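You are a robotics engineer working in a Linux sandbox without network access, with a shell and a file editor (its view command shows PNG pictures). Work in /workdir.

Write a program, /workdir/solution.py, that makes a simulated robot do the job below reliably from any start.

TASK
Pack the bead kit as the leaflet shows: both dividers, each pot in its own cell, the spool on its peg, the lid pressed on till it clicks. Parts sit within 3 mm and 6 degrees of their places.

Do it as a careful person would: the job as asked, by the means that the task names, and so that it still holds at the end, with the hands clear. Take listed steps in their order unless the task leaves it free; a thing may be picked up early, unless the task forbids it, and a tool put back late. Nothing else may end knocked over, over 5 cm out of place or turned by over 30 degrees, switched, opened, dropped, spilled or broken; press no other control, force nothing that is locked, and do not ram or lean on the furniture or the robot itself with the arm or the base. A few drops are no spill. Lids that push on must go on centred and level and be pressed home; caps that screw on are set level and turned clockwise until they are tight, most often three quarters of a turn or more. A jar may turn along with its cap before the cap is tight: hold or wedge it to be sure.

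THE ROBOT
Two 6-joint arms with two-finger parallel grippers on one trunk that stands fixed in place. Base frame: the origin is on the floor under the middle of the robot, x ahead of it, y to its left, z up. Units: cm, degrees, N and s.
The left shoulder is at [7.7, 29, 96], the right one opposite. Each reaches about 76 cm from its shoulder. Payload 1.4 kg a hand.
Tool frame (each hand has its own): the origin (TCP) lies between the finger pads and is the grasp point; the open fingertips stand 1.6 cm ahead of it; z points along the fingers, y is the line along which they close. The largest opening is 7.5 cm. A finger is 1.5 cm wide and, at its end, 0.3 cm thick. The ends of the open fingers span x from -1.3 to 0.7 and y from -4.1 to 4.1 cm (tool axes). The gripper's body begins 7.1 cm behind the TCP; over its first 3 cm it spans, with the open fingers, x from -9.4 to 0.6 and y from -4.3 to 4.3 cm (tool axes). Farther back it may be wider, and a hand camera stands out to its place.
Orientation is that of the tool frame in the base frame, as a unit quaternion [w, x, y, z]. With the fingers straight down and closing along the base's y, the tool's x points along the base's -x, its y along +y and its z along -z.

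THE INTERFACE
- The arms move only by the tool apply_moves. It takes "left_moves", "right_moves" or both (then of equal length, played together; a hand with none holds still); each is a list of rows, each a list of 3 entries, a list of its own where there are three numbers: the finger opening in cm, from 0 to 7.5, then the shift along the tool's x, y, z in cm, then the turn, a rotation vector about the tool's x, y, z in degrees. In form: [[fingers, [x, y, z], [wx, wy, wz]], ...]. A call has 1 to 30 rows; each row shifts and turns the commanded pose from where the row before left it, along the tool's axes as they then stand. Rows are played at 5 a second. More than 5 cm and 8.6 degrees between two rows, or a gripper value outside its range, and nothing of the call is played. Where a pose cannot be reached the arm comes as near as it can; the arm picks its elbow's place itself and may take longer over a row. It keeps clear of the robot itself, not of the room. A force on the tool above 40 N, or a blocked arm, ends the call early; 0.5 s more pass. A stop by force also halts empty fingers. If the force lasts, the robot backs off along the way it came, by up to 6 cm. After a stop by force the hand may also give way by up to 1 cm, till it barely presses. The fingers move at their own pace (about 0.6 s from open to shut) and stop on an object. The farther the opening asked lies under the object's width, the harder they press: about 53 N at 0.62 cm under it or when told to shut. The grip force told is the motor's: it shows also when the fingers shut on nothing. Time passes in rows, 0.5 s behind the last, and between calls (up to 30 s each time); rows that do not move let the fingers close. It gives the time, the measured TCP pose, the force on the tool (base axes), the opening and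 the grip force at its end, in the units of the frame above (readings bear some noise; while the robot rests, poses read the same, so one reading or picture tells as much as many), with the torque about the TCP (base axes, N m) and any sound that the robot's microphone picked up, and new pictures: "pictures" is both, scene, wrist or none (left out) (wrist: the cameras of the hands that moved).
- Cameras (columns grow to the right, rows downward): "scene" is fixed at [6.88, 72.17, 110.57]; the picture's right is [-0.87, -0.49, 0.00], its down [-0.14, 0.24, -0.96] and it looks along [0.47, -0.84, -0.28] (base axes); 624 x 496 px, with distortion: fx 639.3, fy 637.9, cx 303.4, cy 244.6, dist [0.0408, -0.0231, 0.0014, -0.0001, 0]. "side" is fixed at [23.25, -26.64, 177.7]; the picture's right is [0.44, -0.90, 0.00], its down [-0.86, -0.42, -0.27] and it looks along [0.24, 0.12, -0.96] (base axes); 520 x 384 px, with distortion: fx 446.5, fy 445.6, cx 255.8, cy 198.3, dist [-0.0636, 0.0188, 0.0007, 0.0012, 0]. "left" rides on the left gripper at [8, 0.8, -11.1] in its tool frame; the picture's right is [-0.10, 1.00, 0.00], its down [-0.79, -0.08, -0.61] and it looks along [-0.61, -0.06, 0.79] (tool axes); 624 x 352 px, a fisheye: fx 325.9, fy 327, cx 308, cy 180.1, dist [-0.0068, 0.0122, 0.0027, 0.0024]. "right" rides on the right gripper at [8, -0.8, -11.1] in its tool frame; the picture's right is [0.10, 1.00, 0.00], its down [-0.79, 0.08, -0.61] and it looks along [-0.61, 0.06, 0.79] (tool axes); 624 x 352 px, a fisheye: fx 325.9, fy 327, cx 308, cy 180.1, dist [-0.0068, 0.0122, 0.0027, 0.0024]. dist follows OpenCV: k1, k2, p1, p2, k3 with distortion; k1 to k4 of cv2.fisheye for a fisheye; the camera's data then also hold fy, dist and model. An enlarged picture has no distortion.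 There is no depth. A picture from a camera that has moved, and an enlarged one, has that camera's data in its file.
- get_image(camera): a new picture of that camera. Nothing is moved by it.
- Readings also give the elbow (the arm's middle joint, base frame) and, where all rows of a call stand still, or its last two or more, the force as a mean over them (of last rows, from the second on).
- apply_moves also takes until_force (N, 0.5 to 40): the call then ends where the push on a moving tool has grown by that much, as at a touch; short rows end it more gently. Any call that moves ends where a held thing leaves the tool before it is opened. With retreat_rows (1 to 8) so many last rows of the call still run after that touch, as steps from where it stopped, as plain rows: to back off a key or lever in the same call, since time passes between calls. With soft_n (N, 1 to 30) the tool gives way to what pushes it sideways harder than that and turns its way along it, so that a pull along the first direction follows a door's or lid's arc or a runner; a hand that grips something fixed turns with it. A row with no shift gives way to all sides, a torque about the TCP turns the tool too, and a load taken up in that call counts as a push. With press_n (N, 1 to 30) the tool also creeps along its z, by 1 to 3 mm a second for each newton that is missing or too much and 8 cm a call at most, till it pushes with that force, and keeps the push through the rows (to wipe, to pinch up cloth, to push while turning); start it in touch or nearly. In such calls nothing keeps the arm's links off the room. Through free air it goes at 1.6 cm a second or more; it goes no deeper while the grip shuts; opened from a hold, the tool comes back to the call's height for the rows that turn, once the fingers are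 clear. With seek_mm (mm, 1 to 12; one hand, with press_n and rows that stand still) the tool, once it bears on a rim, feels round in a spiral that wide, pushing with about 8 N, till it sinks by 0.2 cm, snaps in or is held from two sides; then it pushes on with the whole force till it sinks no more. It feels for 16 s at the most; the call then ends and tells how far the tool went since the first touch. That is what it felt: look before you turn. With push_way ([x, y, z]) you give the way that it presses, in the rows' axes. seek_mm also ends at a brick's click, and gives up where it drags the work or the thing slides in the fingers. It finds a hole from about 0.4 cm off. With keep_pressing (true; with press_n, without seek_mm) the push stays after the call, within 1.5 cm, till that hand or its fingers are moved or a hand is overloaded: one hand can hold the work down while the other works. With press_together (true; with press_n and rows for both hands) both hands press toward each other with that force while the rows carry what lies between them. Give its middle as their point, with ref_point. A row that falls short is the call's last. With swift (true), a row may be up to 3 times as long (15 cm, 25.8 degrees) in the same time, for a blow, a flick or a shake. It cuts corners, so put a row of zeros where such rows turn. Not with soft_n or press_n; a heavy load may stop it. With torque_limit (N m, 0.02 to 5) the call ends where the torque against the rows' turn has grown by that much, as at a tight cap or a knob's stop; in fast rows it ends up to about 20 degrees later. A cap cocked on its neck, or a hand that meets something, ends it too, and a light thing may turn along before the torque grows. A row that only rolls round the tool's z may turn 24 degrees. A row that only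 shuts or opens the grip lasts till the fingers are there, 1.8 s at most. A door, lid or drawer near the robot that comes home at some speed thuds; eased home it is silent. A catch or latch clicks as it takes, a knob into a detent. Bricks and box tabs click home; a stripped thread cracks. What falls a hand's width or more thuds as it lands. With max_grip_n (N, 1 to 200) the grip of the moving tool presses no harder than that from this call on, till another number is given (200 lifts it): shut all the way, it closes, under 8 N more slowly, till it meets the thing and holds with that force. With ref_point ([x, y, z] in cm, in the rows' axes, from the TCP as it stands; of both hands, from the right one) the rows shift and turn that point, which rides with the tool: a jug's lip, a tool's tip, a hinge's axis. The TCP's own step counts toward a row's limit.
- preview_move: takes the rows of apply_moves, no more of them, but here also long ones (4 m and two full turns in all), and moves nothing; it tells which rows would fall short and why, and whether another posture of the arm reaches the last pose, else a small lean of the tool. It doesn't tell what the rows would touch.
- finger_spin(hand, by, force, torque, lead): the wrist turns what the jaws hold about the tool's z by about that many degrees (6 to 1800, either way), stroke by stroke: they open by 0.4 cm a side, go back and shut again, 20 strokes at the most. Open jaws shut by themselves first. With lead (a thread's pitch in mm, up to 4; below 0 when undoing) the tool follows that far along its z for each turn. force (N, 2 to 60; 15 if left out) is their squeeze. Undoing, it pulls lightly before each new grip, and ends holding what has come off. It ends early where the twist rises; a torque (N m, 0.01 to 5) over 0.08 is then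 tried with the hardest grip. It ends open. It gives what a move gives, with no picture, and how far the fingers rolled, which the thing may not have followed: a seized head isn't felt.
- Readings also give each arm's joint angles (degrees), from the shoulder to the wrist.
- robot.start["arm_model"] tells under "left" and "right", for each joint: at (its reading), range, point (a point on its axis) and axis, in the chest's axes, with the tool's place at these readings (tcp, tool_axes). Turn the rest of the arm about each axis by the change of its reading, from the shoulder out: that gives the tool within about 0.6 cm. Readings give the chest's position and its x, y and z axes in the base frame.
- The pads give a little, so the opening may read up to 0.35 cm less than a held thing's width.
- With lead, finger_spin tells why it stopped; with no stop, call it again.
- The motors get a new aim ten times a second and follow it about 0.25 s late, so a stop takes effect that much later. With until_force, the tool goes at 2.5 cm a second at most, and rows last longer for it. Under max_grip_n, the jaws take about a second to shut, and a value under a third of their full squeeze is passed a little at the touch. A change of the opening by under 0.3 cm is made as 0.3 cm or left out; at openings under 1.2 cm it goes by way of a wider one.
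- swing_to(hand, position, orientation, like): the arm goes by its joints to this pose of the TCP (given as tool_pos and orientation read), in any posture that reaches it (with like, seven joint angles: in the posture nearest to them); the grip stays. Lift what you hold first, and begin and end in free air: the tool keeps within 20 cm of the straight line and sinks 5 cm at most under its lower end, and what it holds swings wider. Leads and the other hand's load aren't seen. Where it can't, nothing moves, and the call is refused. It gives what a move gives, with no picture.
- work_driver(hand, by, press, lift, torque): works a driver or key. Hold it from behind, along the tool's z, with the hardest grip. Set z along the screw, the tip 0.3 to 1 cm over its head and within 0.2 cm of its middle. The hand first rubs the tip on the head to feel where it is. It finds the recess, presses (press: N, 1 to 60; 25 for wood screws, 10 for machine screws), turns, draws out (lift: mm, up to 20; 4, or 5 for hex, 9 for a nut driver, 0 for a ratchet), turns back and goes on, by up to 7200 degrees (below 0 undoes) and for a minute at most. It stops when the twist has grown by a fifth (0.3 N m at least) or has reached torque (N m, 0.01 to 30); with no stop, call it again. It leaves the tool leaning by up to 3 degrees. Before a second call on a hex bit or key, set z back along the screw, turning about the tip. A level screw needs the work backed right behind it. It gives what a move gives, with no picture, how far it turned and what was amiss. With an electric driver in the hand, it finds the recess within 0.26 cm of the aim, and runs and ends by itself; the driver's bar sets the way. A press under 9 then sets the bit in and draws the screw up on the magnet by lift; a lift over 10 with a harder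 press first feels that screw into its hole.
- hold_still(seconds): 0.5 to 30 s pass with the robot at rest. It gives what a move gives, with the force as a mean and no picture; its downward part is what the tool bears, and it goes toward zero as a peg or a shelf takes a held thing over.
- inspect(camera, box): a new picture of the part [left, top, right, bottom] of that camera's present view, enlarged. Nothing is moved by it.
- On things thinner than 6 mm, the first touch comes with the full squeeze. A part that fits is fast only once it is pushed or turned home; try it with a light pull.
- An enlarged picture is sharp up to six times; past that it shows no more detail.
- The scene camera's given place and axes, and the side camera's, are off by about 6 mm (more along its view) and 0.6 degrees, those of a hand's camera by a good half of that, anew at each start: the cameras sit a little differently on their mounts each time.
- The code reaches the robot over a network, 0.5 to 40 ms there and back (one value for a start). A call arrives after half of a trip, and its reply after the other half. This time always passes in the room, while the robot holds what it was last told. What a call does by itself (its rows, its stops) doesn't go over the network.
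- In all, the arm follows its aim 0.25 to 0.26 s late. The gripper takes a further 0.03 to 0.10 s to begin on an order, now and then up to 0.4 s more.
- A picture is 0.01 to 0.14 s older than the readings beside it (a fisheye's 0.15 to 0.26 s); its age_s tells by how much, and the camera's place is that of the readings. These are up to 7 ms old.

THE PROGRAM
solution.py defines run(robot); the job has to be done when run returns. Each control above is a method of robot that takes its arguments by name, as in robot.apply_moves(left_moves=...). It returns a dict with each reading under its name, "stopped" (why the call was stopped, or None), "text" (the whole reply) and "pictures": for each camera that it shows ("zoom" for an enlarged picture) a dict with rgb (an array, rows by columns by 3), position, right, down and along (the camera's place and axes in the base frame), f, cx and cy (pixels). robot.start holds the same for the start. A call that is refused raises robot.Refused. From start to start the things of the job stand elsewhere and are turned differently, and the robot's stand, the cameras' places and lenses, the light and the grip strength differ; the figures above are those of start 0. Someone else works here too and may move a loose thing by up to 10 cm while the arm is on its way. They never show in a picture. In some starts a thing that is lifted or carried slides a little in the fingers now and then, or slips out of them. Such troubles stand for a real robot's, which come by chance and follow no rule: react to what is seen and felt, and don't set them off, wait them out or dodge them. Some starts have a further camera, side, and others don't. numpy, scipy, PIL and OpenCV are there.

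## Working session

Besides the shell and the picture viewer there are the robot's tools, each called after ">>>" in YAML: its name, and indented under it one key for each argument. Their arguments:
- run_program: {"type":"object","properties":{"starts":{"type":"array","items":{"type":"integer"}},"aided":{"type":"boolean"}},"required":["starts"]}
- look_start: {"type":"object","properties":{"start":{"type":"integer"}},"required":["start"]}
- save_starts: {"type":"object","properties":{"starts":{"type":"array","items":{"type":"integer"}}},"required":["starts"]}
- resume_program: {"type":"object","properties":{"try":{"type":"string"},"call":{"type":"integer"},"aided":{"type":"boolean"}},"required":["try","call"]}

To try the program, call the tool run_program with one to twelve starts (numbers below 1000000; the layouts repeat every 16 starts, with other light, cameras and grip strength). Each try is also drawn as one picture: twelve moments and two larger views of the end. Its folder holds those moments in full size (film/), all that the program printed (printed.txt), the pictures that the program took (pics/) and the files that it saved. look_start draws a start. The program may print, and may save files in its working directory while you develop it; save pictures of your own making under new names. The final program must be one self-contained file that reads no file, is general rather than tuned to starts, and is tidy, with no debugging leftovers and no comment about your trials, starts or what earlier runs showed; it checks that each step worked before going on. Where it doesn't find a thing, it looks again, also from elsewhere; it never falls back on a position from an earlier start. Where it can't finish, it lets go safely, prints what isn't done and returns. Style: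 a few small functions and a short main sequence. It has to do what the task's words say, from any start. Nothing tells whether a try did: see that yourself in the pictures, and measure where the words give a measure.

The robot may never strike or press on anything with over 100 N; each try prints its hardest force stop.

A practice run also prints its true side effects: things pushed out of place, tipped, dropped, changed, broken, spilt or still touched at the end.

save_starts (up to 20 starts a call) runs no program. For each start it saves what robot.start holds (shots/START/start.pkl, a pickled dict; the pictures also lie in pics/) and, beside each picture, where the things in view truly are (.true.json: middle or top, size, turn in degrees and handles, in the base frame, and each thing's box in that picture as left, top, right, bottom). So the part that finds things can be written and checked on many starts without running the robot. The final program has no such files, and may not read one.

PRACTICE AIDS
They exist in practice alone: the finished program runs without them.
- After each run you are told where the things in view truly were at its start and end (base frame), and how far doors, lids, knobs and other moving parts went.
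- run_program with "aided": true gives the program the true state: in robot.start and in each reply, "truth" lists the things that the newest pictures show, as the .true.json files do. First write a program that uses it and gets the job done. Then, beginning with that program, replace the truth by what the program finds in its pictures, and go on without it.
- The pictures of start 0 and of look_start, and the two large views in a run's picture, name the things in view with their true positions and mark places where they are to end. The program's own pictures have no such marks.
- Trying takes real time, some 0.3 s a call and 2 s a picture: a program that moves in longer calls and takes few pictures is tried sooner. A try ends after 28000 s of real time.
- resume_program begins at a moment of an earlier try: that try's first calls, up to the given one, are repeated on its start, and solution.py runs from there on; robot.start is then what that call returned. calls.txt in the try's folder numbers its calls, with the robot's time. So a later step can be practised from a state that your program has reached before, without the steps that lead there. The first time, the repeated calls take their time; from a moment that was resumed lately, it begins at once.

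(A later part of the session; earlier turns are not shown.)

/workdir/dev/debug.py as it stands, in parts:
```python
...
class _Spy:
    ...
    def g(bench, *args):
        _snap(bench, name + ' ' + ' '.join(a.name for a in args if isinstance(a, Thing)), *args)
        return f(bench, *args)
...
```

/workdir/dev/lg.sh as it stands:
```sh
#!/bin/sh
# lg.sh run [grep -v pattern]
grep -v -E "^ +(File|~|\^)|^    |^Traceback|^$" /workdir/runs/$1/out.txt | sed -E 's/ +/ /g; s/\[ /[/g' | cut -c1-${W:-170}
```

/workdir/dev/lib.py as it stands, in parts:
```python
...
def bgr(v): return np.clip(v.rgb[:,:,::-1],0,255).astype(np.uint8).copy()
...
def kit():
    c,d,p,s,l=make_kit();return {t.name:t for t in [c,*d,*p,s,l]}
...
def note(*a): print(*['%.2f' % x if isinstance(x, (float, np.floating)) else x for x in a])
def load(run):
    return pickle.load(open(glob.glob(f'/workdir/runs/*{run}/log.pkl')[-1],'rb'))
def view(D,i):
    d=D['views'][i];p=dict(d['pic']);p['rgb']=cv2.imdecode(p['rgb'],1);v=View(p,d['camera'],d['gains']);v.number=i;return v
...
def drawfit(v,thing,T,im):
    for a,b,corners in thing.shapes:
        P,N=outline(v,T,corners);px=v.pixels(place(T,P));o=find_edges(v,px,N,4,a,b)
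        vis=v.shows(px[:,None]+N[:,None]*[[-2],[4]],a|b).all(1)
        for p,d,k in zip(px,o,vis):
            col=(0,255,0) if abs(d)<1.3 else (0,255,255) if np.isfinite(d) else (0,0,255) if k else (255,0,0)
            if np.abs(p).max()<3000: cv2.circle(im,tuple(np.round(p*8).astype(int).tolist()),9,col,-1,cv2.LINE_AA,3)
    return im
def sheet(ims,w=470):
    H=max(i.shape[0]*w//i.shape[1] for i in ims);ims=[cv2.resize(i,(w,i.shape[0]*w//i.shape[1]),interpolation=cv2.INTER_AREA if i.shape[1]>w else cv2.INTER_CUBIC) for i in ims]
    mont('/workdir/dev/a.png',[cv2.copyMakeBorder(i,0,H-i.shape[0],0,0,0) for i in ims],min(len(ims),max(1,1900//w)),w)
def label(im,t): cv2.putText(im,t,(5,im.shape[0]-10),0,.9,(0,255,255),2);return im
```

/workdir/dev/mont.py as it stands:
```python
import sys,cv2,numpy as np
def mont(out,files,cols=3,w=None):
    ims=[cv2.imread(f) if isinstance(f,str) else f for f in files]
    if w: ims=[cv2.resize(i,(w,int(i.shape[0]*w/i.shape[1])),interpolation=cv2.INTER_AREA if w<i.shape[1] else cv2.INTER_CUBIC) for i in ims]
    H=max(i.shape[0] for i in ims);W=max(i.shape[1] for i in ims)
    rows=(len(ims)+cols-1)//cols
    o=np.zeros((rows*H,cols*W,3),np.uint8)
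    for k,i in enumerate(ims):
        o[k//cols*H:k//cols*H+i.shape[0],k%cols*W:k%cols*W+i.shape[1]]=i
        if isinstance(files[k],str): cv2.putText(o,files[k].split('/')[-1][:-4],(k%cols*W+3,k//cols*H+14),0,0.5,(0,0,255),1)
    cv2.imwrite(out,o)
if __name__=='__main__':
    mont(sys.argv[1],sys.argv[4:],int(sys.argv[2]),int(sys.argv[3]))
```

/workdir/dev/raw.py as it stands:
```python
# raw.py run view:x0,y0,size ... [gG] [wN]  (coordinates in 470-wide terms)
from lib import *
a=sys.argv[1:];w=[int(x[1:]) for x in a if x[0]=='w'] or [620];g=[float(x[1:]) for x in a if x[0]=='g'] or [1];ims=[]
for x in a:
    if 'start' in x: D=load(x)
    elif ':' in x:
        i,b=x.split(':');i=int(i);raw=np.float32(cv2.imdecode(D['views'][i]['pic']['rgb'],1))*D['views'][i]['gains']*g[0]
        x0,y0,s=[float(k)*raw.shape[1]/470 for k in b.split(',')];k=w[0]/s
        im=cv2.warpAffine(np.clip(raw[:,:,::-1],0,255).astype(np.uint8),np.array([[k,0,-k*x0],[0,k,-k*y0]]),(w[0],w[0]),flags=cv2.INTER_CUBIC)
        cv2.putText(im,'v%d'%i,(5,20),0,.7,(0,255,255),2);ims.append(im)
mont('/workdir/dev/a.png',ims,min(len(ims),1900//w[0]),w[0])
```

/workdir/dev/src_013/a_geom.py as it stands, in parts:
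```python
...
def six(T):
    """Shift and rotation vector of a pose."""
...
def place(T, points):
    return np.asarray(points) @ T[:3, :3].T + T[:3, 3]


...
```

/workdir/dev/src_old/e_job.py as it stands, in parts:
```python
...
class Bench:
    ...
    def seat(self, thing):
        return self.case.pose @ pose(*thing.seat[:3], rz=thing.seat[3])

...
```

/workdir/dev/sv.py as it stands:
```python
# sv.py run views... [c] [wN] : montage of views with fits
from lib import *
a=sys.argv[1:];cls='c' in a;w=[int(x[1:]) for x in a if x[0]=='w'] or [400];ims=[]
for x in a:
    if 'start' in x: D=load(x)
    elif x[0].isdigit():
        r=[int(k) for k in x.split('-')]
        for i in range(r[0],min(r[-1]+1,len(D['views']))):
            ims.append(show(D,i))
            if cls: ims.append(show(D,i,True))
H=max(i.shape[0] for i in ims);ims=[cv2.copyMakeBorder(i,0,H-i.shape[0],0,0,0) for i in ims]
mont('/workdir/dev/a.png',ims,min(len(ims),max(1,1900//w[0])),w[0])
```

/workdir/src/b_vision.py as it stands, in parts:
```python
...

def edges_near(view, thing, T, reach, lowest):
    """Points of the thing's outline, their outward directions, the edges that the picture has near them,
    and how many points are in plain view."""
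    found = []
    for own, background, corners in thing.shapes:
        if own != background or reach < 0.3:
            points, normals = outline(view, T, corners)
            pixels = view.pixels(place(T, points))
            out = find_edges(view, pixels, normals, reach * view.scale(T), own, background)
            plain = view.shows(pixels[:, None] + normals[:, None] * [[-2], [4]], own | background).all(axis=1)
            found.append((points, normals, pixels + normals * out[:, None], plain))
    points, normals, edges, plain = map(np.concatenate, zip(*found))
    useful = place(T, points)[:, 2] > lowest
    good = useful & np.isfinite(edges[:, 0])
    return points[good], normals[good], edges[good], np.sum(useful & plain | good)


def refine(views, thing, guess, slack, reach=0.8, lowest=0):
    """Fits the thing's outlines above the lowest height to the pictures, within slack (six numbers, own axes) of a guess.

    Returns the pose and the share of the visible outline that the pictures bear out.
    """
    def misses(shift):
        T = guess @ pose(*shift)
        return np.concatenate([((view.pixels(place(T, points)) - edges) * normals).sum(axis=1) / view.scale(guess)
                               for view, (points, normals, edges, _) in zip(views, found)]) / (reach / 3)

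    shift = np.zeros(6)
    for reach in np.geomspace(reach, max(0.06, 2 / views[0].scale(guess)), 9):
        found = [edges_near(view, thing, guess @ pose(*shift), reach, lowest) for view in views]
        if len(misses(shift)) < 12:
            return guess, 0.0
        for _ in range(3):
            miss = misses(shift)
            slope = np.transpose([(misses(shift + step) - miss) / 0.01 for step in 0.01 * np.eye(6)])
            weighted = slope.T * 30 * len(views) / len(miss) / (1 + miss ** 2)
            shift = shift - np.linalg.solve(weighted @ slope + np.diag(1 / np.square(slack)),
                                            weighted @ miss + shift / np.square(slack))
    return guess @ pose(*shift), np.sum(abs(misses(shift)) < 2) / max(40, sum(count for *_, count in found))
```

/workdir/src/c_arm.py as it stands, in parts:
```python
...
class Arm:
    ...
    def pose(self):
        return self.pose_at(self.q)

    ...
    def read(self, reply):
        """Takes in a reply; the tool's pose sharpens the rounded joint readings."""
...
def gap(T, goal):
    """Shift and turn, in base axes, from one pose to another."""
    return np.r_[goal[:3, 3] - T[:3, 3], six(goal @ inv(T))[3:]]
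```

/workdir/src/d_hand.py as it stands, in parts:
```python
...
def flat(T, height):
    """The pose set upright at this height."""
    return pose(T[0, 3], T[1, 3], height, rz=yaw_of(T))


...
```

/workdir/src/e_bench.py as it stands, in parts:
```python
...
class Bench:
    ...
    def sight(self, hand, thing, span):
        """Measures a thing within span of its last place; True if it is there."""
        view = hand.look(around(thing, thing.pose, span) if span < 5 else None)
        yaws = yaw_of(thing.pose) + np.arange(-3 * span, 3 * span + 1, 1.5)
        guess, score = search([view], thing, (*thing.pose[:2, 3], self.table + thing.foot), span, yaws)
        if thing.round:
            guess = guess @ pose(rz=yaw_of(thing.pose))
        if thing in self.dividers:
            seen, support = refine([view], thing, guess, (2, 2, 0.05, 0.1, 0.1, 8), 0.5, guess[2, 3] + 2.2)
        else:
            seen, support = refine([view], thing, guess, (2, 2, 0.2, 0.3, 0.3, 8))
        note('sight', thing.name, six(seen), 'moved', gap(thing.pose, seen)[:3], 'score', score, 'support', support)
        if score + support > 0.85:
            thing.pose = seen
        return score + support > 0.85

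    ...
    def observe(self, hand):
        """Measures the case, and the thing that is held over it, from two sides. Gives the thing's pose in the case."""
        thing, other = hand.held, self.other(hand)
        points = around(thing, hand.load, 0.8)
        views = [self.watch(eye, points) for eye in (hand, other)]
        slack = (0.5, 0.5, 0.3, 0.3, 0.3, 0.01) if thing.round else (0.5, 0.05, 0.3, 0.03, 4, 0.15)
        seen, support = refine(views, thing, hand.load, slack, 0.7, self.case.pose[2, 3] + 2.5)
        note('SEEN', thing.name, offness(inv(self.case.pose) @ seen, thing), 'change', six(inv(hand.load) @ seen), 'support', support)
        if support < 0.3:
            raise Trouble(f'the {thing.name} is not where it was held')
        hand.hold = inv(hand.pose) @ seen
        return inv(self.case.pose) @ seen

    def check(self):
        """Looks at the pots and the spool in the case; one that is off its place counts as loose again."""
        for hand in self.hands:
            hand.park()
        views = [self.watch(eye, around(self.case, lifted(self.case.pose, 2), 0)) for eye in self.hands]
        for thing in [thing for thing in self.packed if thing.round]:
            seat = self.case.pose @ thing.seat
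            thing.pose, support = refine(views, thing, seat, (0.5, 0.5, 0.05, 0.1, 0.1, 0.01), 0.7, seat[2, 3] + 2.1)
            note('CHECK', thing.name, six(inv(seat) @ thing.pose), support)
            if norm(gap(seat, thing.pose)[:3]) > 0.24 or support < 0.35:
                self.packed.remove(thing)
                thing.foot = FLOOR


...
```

```bash
cd /workdir; W=200 dev/lg.sh 017_start19 | head -90; cd dev; python3 sv.py 017_start19 0-20 w470 2>&1 | tail -3
```

```text
 0 c0 v-1 SNAP put_on 
 968 c3 v0 hold [-0.16 -0.03 0.09 -0.63 0.75 -0.08] 0.55
 972 c6 v1 case left [-0.27 0.53 -0.67 -0.25 0.66 0.51] support 0.69
 972 c7 v2 LID [-0.23 -0.29 3.42 0.69 -0.15 0.09] true [-0.23 -0.20 3.50 -0.00] 0 0.46 caps 0.56
 972 c7 v2 far [-0.31 -0.40 3.37 0.46 -0.10 -0.01] own [-0.21 -0.21 3.23 -0.34 -0.19 -0.06] change [-0.03 -0.07 0.20 0.76 0.09 0.15]
 976 c8 v2 AIM [-2.14 0.10 0.00] away [0.13 0.06 -2.46 0.22 -0.11 -0.02] q [45.09 49.09 61.91 51.69 90.41 -4.49]
 982 c14 v3 case left [-0.31 0.29 -0.92 -0.03 0.16 0.50] support 0.69
 982 c15 v4 LID [0.65 0.06 2.11 0.38 -1.51 0.04] true [0.57 0.10 2.20 -0.00] 1 0.43 caps 0.55
 982 c15 v4 far [0.61 0.01 2.09 0.21 -1.43 -0.06] own [0.66 0.08 2.00 -0.85 -1.47 -0.05] change [0.02 0.06 -0.08 0.59 -0.25 0.01]
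 982 c15 v4 AIM [0.20 0.31 -0.03] away [-0.40 -0.52 -1.31 -1.36 0.76 -0.03] q [45.02 49.37 64.31 47.57 90.38 -4.51]
 997 c29 v5 case left [-0.34 0.45 -0.77 -0.07 0.18 0.51] support 0.65
 997 c30 v6 LID [0.66 -0.14 1.83 -0.08 -1.62 0.01] true [0.56 -0.04 1.90 -0.00] 2 0.37 caps 0.52
 997 c30 v6 far [0.61 -0.17 1.82 -0.16 -1.65 -0.02] own [0.70 -0.14 1.61 -0.58 -1.91 0.01] change [-0.02 0.03 0.11 -0.10 0.34 -0.03]
 997 c30 v6 AIM [0.50 -0.18 0.05] away [-0.56 -0.40 -1.02 -1.12 1.17 -0.02] q [45.22 49.44 64.81 46.88 91.07 -4.43]
1004 c36 v7 case left [-0.24 0.39 -0.95 0.45 0.10 0.58] support 0.70
1004 c37 v8 LID [0.10 0.04 1.66 0.45 -0.45 -0.31] true [0.08 0.07 1.70 -0.00] 1 0.36 caps 0.57
1004 c37 v8 far [0.09 0.02 1.66 0.34 -0.82 0.20] own [0.13 0.02 1.40 -0.11 -1.15 0.11] change [-0.11 0.03 0.02 0.25 0.43 -0.46]
1004 c37 v8 AIM [-0.48 0.06 -0.33] away [-0.04 -0.11 -0.86 -0.63 -0.02 0.31] q [45.22 49.44 64.81 47.43 90.81 -4.43]
1007 c41 v9 case left [-0.39 0.23 -1.19 0.27 0.26 0.62] support 0.71
1007 c42 v10 LID [0.51 -0.08 1.80 0.33 -1.42 0.35] true [0.50 0.04 1.90 -0.00] 1 0.39 caps 0.55
1007 c42 v10 far [0.52 -0.04 1.85 0.27 -1.34 0.28] own [0.64 -0.04 1.64 -0.16 -1.64 0.41] change [0.02 -0.06 -0.09 -0.05 -0.43 0.41]
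1007 c42 v10 AIM [0.20 0.02 0.35] away [-0.41 -0.33 -1.00 -1.26 0.73 -0.35] q [45.22 49.44 64.81 47.01 90.81 -4.81]
1010 c45 v11 case left [-0.28 0.36 -0.97 0.39 0.23 0.49] support 0.67
1010 c46 v12 LID [0.46 0.02 1.84 0.57 -1.17 -0.43] true [0.50 0.04 1.90 -1.00] 1 0.35 caps 0.52
1010 c46 v12 far [0.47 0.03 1.88 0.43 -1.38 -0.11] own [0.59 0.02 1.66 -0.00 -1.61 -0.08] change [0.00 0.04 0.02 0.14 0.17 -0.29]
1010 c46 v12 AIM [0.07 0.07 -0.46] away [-0.30 -0.36 -1.04 -1.24 0.39 0.43] q [45.22 49.44 64.81 47.18 90.81 -4.29]
1015 c51 v13 case left [-0.27 0.45 -0.91 0.51 0.13 0.60] support 0.68
1015 c52 v14 LID [0.48 -0.05 1.76 0.41 -1.39 0.22] true [0.50 0.04 1.90 -0.00] 1 0.38 caps 0.55
1015 c52 v14 far [0.50 -0.02 1.80 0.33 -1.36 0.21] own [0.61 -0.02 1.60 -0.16 -1.54 0.31] change [0.00 -0.03 -0.03 -0.06 -0.26 0.25]
1015 c52 v14 AIM [0.18 0.06 0.20] away [-0.37 -0.33 -0.95 -1.29 0.65 -0.22] q [45.22 49.44 64.81 47.18 90.81 -4.73]
1019 c56 v15 case left [-0.26 0.44 -0.98 0.27 0.23 0.35] support 0.58
1019 c57 v16 LID [0.12 -0.03 1.64 0.06 -2.28 -0.05] true [0.36 0.05 1.90 -0.00] 1 0.29 caps 0.54
1019 c57 v16 far [0.35 -0.01 1.81 0.42 -1.28 0.33] own [0.13 -0.00 1.55 -0.01 -1.61 0.18] change [-0.26 -0.00 -0.06 -0.35 -0.96 -0.17]
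1019 c57 v16 AIM [-0.41 -0.05 -0.04] away [-0.11 -0.08 -0.84 -1.70 1.52 0.04] q [45.22 49.44 64.81 47.27 90.81 -4.63]
1030 c67 v17 case left [-0.34 0.41 -1.06 0.44 0.13 0.51] support 0.67
1030 c68 v18 LID [0.14 -0.03 1.50 0.17 -2.70 0.05] true [0.42 -0.03 1.80 -0.00] 1 0.32 caps 0.55
1030 c68 v18 far [0.45 -0.05 1.66 0.36 -1.79 0.66] own [0.14 -0.02 1.45 -0.05 -2.09 0.17] change [-0.11 0.03 -0.04 0.13 -0.03 0.10]
1032 c70 v19 case left [-0.42 0.35 -1.13 0.37 0.20 0.48] support 0.67
1032 c71 v20 LID [0.18 -0.04 0.71 0.70 -0.81 0.14] true [0.22 0.06 0.90 -0.00] 1 0.32 caps 0.53
1032 c71 v20 far [0.16 -0.03 0.76 0.63 -0.83 0.63] own [0.29 0.01 0.56 0.12 -0.77 0.20] change [0.27 -0.04 0.10 0.42 0.69 0.05]
1037 c74 v21 case left [-0.34 0.36 -1.24 0.28 0.39 0.47] support 0.67
1037 c75 v22 LID [0.37 0.02 3.98 -0.37 -0.32 0.39] true [0.37 0.19 4.10 -0.00] 1 0.40 caps 0.54
1037 c75 v22 far [0.35 0.15 4.07 -0.17 -0.61 0.75] own [-0.03 0.08 3.79 -0.32 -0.50 0.30] change [0.19 -0.01 0.03 -0.37 0.15 0.13]
1041 c76 v22 AIM [-2.12 -0.25 -0.13] away [0.10 0.20 -2.27 0.34 -0.22 0.17] q [45.32 49.39 61.85 51.74 91.32 -4.17]
1043 c79 v23 case left [-0.47 0.26 -1.11 0.13 0.38 0.55] support 0.71
1043 c80 v24 LID [0.17 -0.11 1.28 0.43 -1.16 0.08] true [0.28 -0.02 1.40 -1.00] 1 0.35 caps 0.57
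1043 c80 v24 far [0.27 -0.07 1.33 0.36 -1.00 -0.19] own [0.48 -0.04 1.10 -0.19 -1.33 -0.10] change [-0.29 -0.02 0.00 0.41 0.20 0.16]
1043 c80 v24 AIM [-0.03 -0.22 0.11] away [-0.20 -0.05 -0.48 -1.14 0.48 -0.08] q [45.32 49.61 65.23 46.82 91.04 -4.26]
1049 c86 v25 case left [-0.25 0.39 -1.25 0.42 0.06 0.53] support 0.71
1049 c87 v26 LID [0.13 -0.03 1.17 0.53 -0.83 -0.04] true [0.22 0.06 1.30 -1.00] 1 0.34 caps 0.56
1049 c87 v26 far [0.13 0.05 1.23 0.62 -0.83 -0.03] own [0.17 0.05 0.98 0.05 -1.00 -0.03] change [0.11 0.01 0.01 -0.07 -0.21 -0.19]
1049 c87 v26 AIM [-0.04 -0.06 -0.04] away [-0.11 -0.07 -0.37 -0.97 0.18 0.04] q [45.32 49.61 65.71 46.82 90.91 -4.26]
1052 c89 v27 case left [-0.14 0.46 -1.19 0.34 0.14 0.52] support 0.73
1052 c90 v28 LID [-0.05 0.10 0.73 0.76 -0.46 0.47] true [-0.07 0.08 0.80 -1.00] 1 0.40 caps 0.46
1052 c90 v28 far [-0.07 0.03 0.69 0.61 0.21 -0.50] own [-0.05 0.13 0.60 -0.09 0.36 0.63] change [0.19 0.04 -0.07 0.38 -0.72 -0.19]
1054 c91 v28 PUSH 5 [0.07 0.18 0.27 0.98 -0.65 0.52] [-0.2, 0.7, 2.6]
1054 c92 v29 case left [-0.34 0.39 -0.93 -0.09 0.18 0.92] support 0.57
1054 c93 v30 LID [0.65 1.02 -0.45 0.25 0.43 2.43] true [0.00 0.00 0.30 -1.00] 1 0.34 caps 0.11
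1054 c93 v30 far [0.42 0.63 0.62 1.59 0.14 0.01] own [0.65 1.02 -0.45 0.37 0.31 2.42] change [-0.00 0.03 -0.13 -0.73 0.89 0.16]
1056 c94 v30 PUSH 10 [0.68 1.14 -0.67 0.57 0.41 2.46] [3.1, 2.5, 9.1]
1056 c95 v31 case left [-0.49 1.34 -1.57 -0.20 0.39 2.60] support 0.71
1056 c96 v32 LID [0.36 3.04 -0.04 0.24 0.36 0.43] true [0.00 0.00 0.20 -1.00] 0 0.34 caps 0.04
1056 c96 v32 far [0.61 2.75 0.76 0.44 0.09 -0.06] own [0.36 3.05 -0.06 0.67 0.47 0.44] change [0.00 -0.00 0.01 -0.52 -0.15 -0.01]
1059 c97 v32 PUSH 15 [0.36 3.10 -0.21 0.37 0.22 0.41] [4.1, 4.3, 15.0]
1061 c98 v32 !! None ['heard: snap']
1061 c98 v32 PUSH 20 [0.31 3.15 -0.46 0.49 0.23 0.40] [1.4, -0.6, 18.1]
1061 c99 v33 case left [-0.83 1.50 0.18 -0.44 0.01 -2.39] support 0.12
1061 c99 v33 Traceback (most recent call last):
<run_path>.Trouble: the case is not where it was
1061 c99 v33 end
    for f in best.values(): v.camera=f.get('camera',v.camera);draw(v,K[f['name']],f['T'],im)
                                                                     ~^^^^^^^^^^^
KeyError: 'tops'
```

```bash
cd /workdir/dev && cat > z1.py <<'E'
from lib import *
D=load(sys.argv[1]);K=kit();ims=[]
for i in map(int,sys.argv[2:]):
    v=view(D,i);im=bgr(v)
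    for n in ('case','lid'):
        f=[f for f in D['fits'] if f['view']==i and f['name']==n and len(f['views'])==1]
        if f:
            f=f[-1];v.camera=f['camera'];drawfit(v,K[n],f['T'],im)
    ims.append(label(im,'v%d'%i))
sheet(ims,940)
E
python3 z1.py 017_start19 9 27 29 33
```

```text
(no output)
```

View /workdir/dev/a.png

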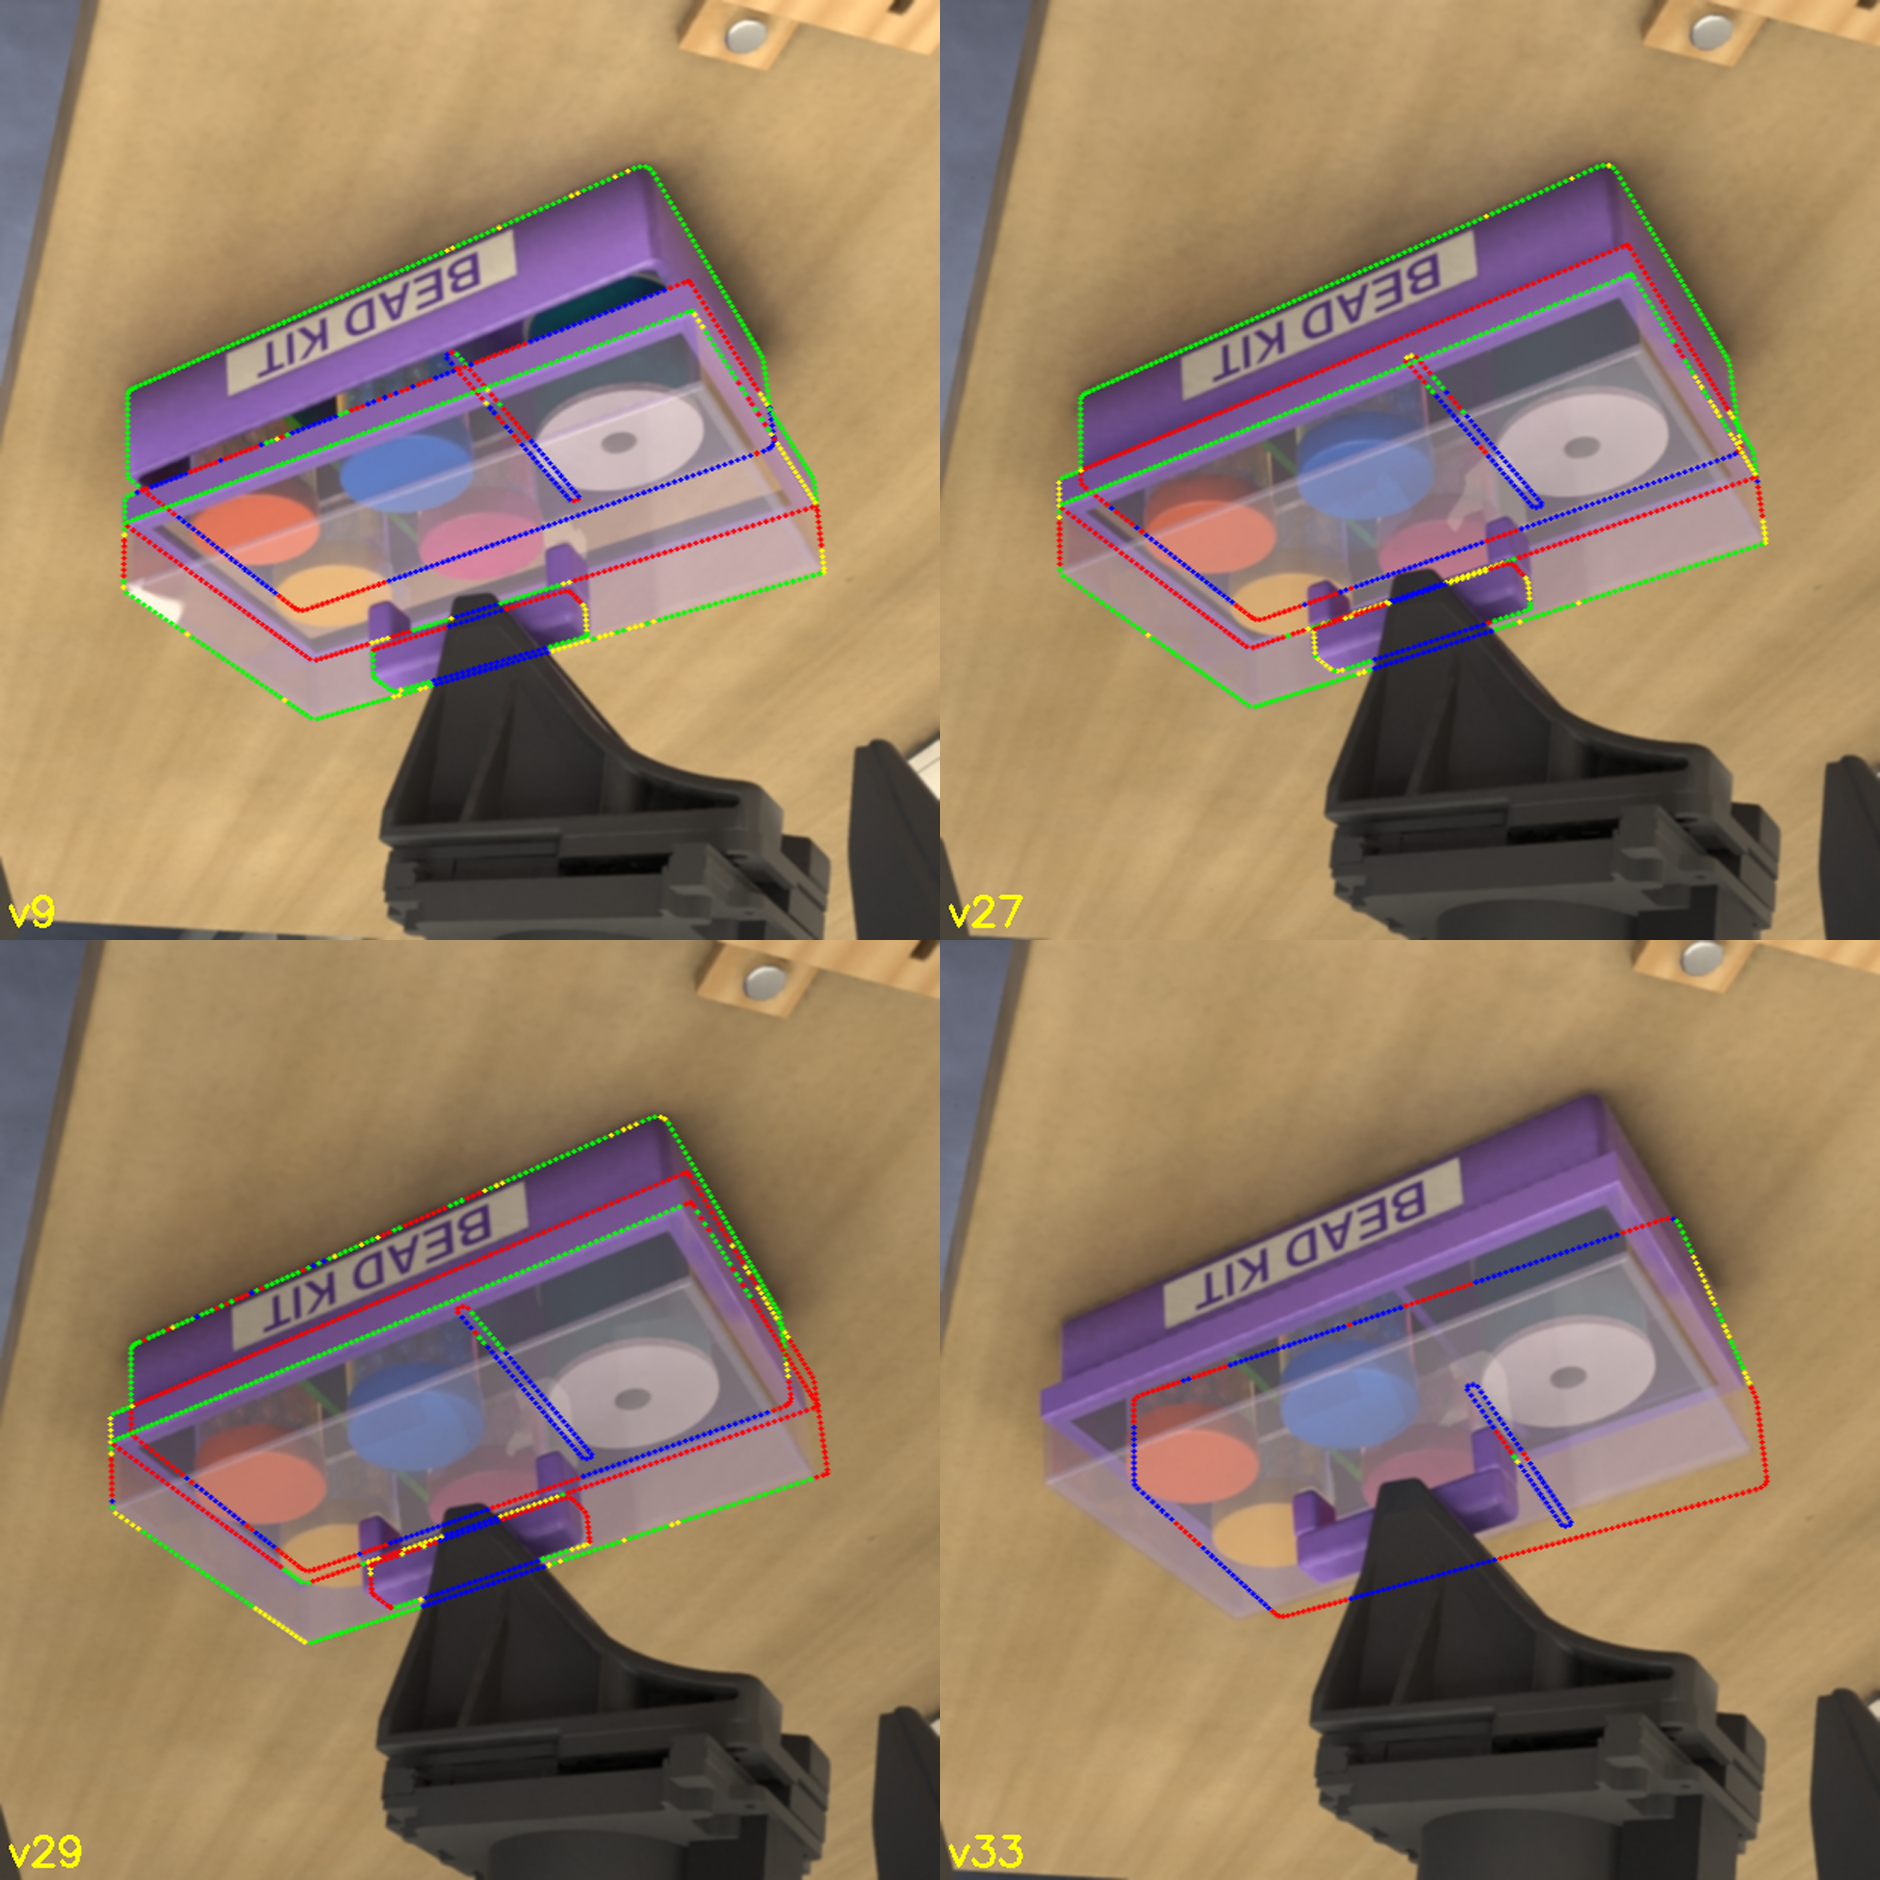

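```bash
cd /workdir/dev && python3 raw.py 017_start19 1:50,230,110 1:370,200,110 9:40,210,110 33:30,180,110 33:330,150,110 0:50,0,110 g1.2 w620
```

```text
(no output)
```

View /workdir/dev/a.png

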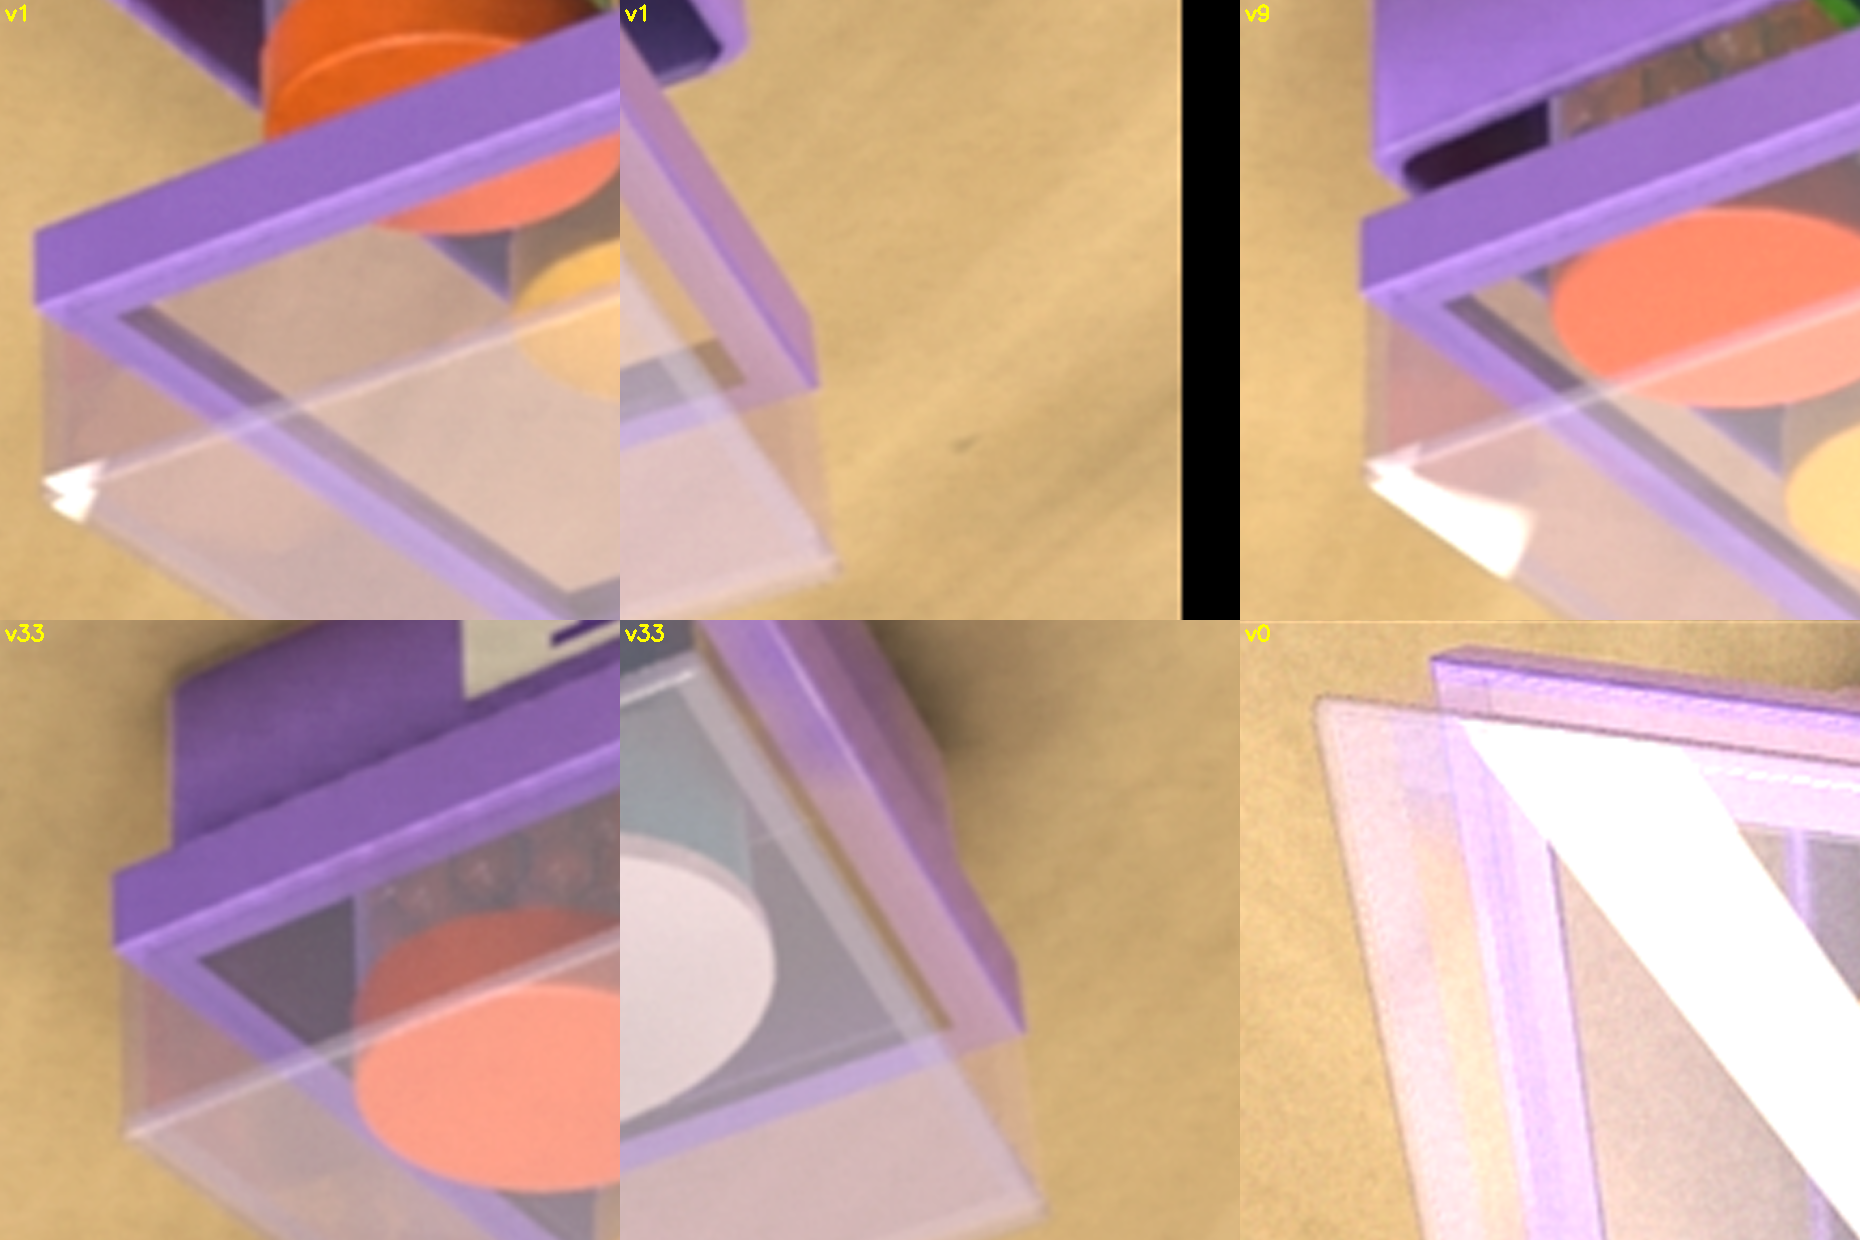

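```bash
cd /workdir && python3 - <<'E'
s=open('src/b_vision.py').read()
s=s.replace("def edges_near(view, thing, T, reach, lowest):","def edges_near(view, thing, T, reach, heights):")
s=s.replace("    useful = place(T, points)[:, 2] > lowest\n","    useful = np.digitize(place(T, points)[:, 2], heights) == 1\n")
s=s.replace("reach=0.8, lowest=0):","reach=0.8, heights=(0, np.inf)):").replace("outlines above the lowest height to","outlines between two heights to").replace("reach, lowest) for view","reach, heights) for view")
open('src/b_vision.py','w').write(s)
s=open('src/e_bench.py').read()
s=s.replace("0.5, guess[2, 3] + 2.2)","0.5, (guess[2, 3] + 2.2, np.inf))").replace("0.7, self.case.pose[2, 3] + 2.5)","0.7, (self.case.pose[2, 3] + 2.5, np.inf))").replace("0.7, seat[2, 3] + 2.1)","0.7, (seat[2, 3] + 2.1, np.inf))")
open('src/e_bench.py','w').write(s)
E
cd dev; cat > z2.py <<'E'
from lib import *
K=kit();case,lid=K['case'],K['lid']
def true_rel(d):
    c,l=d['truth']['case'],d['truth']['lid']
    T=inv(pose(*c['centre'][:2],c['centre'][2]-1.5,rz=c['yaw']))@pose(*l['centre'][:2],l['centre'][2]-2.7,rz=l['yaw'])
    return T@pose(rz=180*(T[0,0]<0))
D=load(sys.argv[1]);ids=[i for i,d in enumerate(D['views']) if D['calls'][d['call']-1][1]['camera']==sys.argv[2]]
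f0=[f for f in D['fits'] if f['view']==ids[0] and f['name']=='case'][0];cam0=D['views'][ids[0]]['camera']
ids=[i for i in ids if norm(gap(D['views'][i]['camera'],cam0))<0.5]
ref=None;rng=np.random.default_rng(0)
for i in ids:
    v=view(D,i);g=f0['guess'];o=[]
    for hi in (99,2):
        T,s=refine([v],case,g,(1.5,1.5,1,0.5,0.5,1),1.2,(0,g[2,3]+hi))
        if ref is None: ref=T
        o+= [six(inv(ref)@T),s]
    T,s=refine([v],case,ref,(0.3,0.3,0.01,0.02,0.02,1),0.3,(0,ref[2,3]+2))
    tr=true_rel(D['views'][i]);gs=T@tr@pose(*rng.normal(0,.15,3),*rng.normal(0,.3,3))
    L,sl=refine([v],lid,gs,(1,1,1,.5,.5,2),0.7)
    gs[2,3]=(T@tr)[2,3];L2,sl=refine([v],lid,gs,(1,1,.05,.5,.5,2),0.7)
    note(i,'z%.1f'%tr[2,3],o[0][[0,1,2,5]],o[1],o[2][[0,1,2,5]],o[3],'| fix',six(inv(ref)@T)[[0,1,5]],s,'| lid',(six(inv(T)@L)-six(tr))[[0,1,2,5]],(six(inv(T)@L2)-six(tr))[[0,1,2,5]])
E
python3 z2.py 017_start19 left; python3 z2.py 016_start19 left
```

```text
1 z5.7 [ 0.00  0.00  0.00 -0.00] 0.69 [-0.01 -0.01  0.03  0.03] 0.89 | fix [-0.00  0.00 -0.02] 0.90 | lid [ 0.09  0.20 -0.13  0.01] [ 0.04  0.04 -0.03  0.17]
3 z4.4 [ 0.04 -0.04 -0.03  0.04] 0.70 [ 0.04 -0.04 -0.03  0.09] 0.95 | fix [ 0.04 -0.09 -0.00] 0.97 | lid [-0.03  0.07 -0.12 -0.52] [-0.09 -0.02 -0.03 -0.95]
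5 z4.1 [ 0.08 -0.12 -0.07 -0.01] 0.64 [ 0.07 -0.13 -0.05  0.08] 0.89 | fix [ 0.05 -0.20  0.02] 0.92 | lid [-0.05  0.17 -0.13 -0.89] [-0.18  0.02 -0.02 -1.96]
7 z3.9 [ 0.11 -0.11 -0.10  0.05] 0.70 [ 0.12 -0.10 -0.12  0.04] 0.84 | fix [ 0.08 -0.24  0.05] 0.95 | lid [ 0.11  0.36 -0.28 -0.31] [-0.02  0.05 -0.07  0.02]
9 z4.1 [ 0.15 -0.09 -0.17 -0.01] 0.71 [ 0.15 -0.09 -0.17  0.01] 0.82 | fix [ 0.09 -0.28  0.03] 0.91 | lid [ 0.03  0.25 -0.21 -0.12] [-0.21 -0.01 -0.02 -1.40]
11 z4.1 [ 0.15 -0.10 -0.17 -0.01] 0.66 [ 0.15 -0.10 -0.17 -0.01] 0.78 | fix [ 0.09 -0.30  0.04] 0.92 | lid [ 0.10  0.29 -0.25  0.44] [ 0.00  0.05 -0.08  0.04]
13 z4.1 [ 0.12 -0.16 -0.13  0.08] 0.68 [ 0.12 -0.15 -0.13  0.10] 0.81 | fix [ 0.08 -0.30  0.07] 0.93 | lid [ 0.07  0.39 -0.34 -0.43] [-0.15 -0.03 -0.05 -1.85]
15 z4.1 [ 0.14 -0.15 -0.15 -0.10] 0.59 [ 0.14 -0.14 -0.15 -0.10] 0.70 | fix [ 0.07 -0.32  0.07] 0.83 | lid [ 0.08  0.29 -0.29 -0.12] [-0.08 -0.04 -0.07  0.06]
17 z4.0 [ 0.15 -0.18 -0.18  0.05] 0.67 [ 0.15 -0.17 -0.19  0.04] 0.78 | fix [ 0.09 -0.38  0.06] 0.88 | lid [ 0.01  0.24 -0.34 -0.30] [-0.38 -0.21 -0.02 -0.77]
19 z3.1 [ 0.13 -0.20 -0.16  0.02] 0.66 [ 0.13 -0.19 -0.16  0.02] 0.81 | fix [ 0.07 -0.37  0.07] 0.87 | lid [ 0.15  0.42 -0.42 -0.48] [-0.27 -0.12 -0.03 -0.81]
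21 z6.3 [ 0.18 -0.16 -0.23 -0.05] 0.68 [ 0.18 -0.15 -0.24 -0.01] 0.74 | fix [ 0.10 -0.41  0.09] 0.86 | lid [ 0.07  0.28 -0.27  0.40] [-0.03 -0.03 -0.08  0.76]
23 z3.6 [ 0.18 -0.17 -0.24  0.06] 0.71 [ 0.18 -0.17 -0.25  0.01] 0.77 | fix [ 0.10 -0.44  0.08] 0.88 | lid [ 0.08  0.31 -0.33  0.39] [-0.32 -0.13 -0.01 -0.14]
25 z3.5 [ 0.16 -0.19 -0.23  0.06] 0.71 [ 0.16 -0.19 -0.22  0.06] 0.82 | fix [ 0.09 -0.44  0.09] 0.93 | lid [ 0.17  0.31 -0.34  0.54] [-0.22 -0.14 -0.02 -0.01]
27 z3.0 [ 0.18 -0.16 -0.26  0.01] 0.73 [ 0.18 -0.16 -0.26  0.01] 0.81 | fix [ 0.09 -0.45  0.08] 0.92 | lid [ 0.10  0.35 -0.39  0.34] [-0.12 -0.11 -0.06  0.99]
29 z2.5 [-1.12 -2.87  3.91 -0.06] 0.40 [ 0.25 -0.22 -0.26 -0.29] 0.64 | fix [ 0.15 -0.50 -0.15] 0.68 | lid [-0.22 -0.11 -0.10  0.22] [-0.27 -0.21 -0.03  0.45]
31 z2.4 [ 0.27 -0.19 -0.31 -0.26] 0.71 [ 0.27 -0.19 -0.31 -0.26] 0.78 | fix [ 0.16 -0.53 -0.17] 0.91 | lid [-0.23 -0.08 -0.10  0.18] [-0.28 -0.19 -0.02  0.37]
33 z2.3 [ 0.27 -0.21 -0.32 -0.30] 0.71 [ 0.26 -0.21 -0.32 -0.30] 0.76 | fix [ 0.16 -0.56 -0.24] 0.91 | lid [-0.21 -0.00 -0.16 -0.89] [-0.32 -0.20 -0.02 -0.51]
1 z5.7 [ 0.00  0.00  0.00 -0.00] 0.71 [-0.02 -0.02  0.04  0.05] 0.94 | fix [-0.00  0.00 -0.02] 0.94 | lid [ 0.01  0.13 -0.09 -0.27] [-0.01  0.04 -0.03 -0.15]
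```

```bash
cd /workdir/dev; cat > z2.py <<'E'
from lib import *
K=kit();case,lid=K['case'],K['lid']
def true_rel(d):
    c,l=d['truth']['case'],d['truth']['lid']
    T=inv(pose(*c['centre'][:2],c['centre'][2]-1.5,rz=c['yaw']))@pose(*l['centre'][:2],l['centre'][2]-2.7,rz=l['yaw'])
    return T@pose(rz=180*(T[0,0]<0))
def data(run,side):
    D=load(run);out=[]
    for i,d in enumerate(D['views']):
        fc=[f for f in D['fits'] if f['view']==i and f['name']=='case'];fl=[f for f in D['fits'] if i in f['views'] and f['name']=='lid']
        if D['calls'][d['call']-1][1]['camera']==side and fc and fl and (not out or norm(gap(d['camera'],out[0][0].camera))<1):
            v=view(D,i);g=flat(fc[0]['T'],fc[0]['T'][2,3]) if not out or 1 else 0
            if out and fc[0]['support']<.6: g=flat(out[-1][1],out[-1][1][2,3])
            T,s=refine([v],case,g,(1.5,1.5,1,0.5,0.5,1),1.2,(0,g[2,3]+2))
            tr=true_rel(d);rel=inv(fc[0]['T'])@fl[0]['guess'];out.append((v,T,tr))
    return out
if __name__=='__main__':
  rng=np.random.default_rng(0);E=[]
  for a in sys.argv[1:]:
    for v,T,tr in data(*a.split(':')):
        gs=T@flat(tr,tr[2,3])@pose(*rng.normal(0,.15,3),*rng.normal(0,.3,3));gs=gs@pose(ry=-1.3*(2.9<tr[2,3]<4.5)*0)
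        L,sl=refine([v],lid,gs,(1,1,1,1,1,2),0.7)
        gs[2,3]=(T@tr)[2,3];L2,sl=refine([v],lid,gs,(1,1,.05,1,1,2),0.7)
        E.append([six(inv(T)@X)-six(tr) for X in (L,L2)])
        note(v.number,'z%.1f'%tr[2,3],six(tr)[5],*E[-1],sl)
  print(np.mean(E,0),np.std(E,0))
E
python3 z2.py 017_start19:left 016_start19:left
```

```text
1 z5.7 -0.00 [ 0.07  0.16 -0.12 -0.84  0.13  0.06] [ 0.03  0.01 -0.03 -1.08  0.23  0.18] 0.50
3 z4.4 -0.00 [-0.05  0.03 -0.07 -0.33  1.36 -0.17] [-0.07 -0.04 -0.02 -0.42  1.43 -0.09] 0.47
5 z4.1 -0.00 [-0.05  0.13 -0.09  0.06  1.52 -0.14] [-0.08  0.05 -0.03 -0.04  1.58 -0.09] 0.50
7 z3.9 -0.00 [-0.00  0.06 -0.05 -0.25  0.65  0.02] [-0.02  0.01 -0.01 -0.31  0.68  0.06] 0.52
9 z4.1 -0.00 [-0.03  0.07 -0.04 -0.24  1.30  0.23] [-0.04  0.03 -0.02 -0.30  1.34  0.28] 0.51
11 z4.1 -1.00 [ 0.03  0.03 -0.04 -0.32  1.29  0.82] [ 0.02 -0.00 -0.01 -0.38  1.31  0.84] 0.49
13 z4.1 -0.00 [ 0.00  0.10 -0.13 -0.23  1.18  0.04] [-0.04 -0.02 -0.05 -0.39  1.26  0.11] 0.48
15 z4.1 -0.00 [ 0.01  0.07 -0.10 -0.30  1.15  0.19] [-0.02 -0.02 -0.03 -0.43  1.24  0.30] 0.47
17 z4.0 -0.00 [-0.04  0.04 -0.16 -0.45  1.26  0.03] [-0.09 -0.09 -0.06 -0.62  1.34  0.11] 0.47
19 z3.1 -0.00 [ 0.07  0.21 -0.24 -0.55 -0.05 -0.46] [-0.04 -0.08 -0.04 -0.99  0.23 -0.11] 0.44
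21 z6.3 -0.00 [-0.00  0.05 -0.04  0.12  0.34  0.45] [-0.01  0.01 -0.02  0.07  0.43  0.57] 0.53
23 z3.6 -1.00 [ 0.00  0.04 -0.07 -0.43  0.95  0.73] [-0.02 -0.03 -0.02 -0.53  0.99  0.78] 0.48
25 z3.5 -1.00 [ 0.09  0.02 -0.08 -0.58  0.74  0.86] [ 0.06 -0.06 -0.02 -0.67  0.79  0.91] 0.44
27 z3.0 -1.00 [ 0.02  0.09 -0.15 -0.57 -0.38  0.32] [-0.04 -0.10 -0.02 -0.84 -0.15  0.59] 0.44
29 z2.5 -1.00 [-0.55 -0.72  0.37 -1.80 -0.81  0.17] [-0.21 -0.24  0.02 -1.18 -1.06 -0.12] 0.39
31 z2.4 -1.00 [-0.31 -0.38  0.16 -1.68 -0.81  0.07] [-0.01 -0.12 -0.02 -1.28 -0.15  0.82] 0.46
1 z5.7 -0.00 [ 0.00  0.10 -0.09 -0.88  0.45 -0.22] [-0.03 -0.01 -0.02 -1.08  0.59 -0.03] 0.48
[[-0.04  0.01 -0.05 -0.55  0.60  0.18]
 [-0.04 -0.04 -0.02 -0.62  0.71  0.30]] [[ 0.15  0.22  0.13  0.51  0.74  0.35]
 [ 0.06  0.07  0.02  0.39  0.70  0.36]]
```

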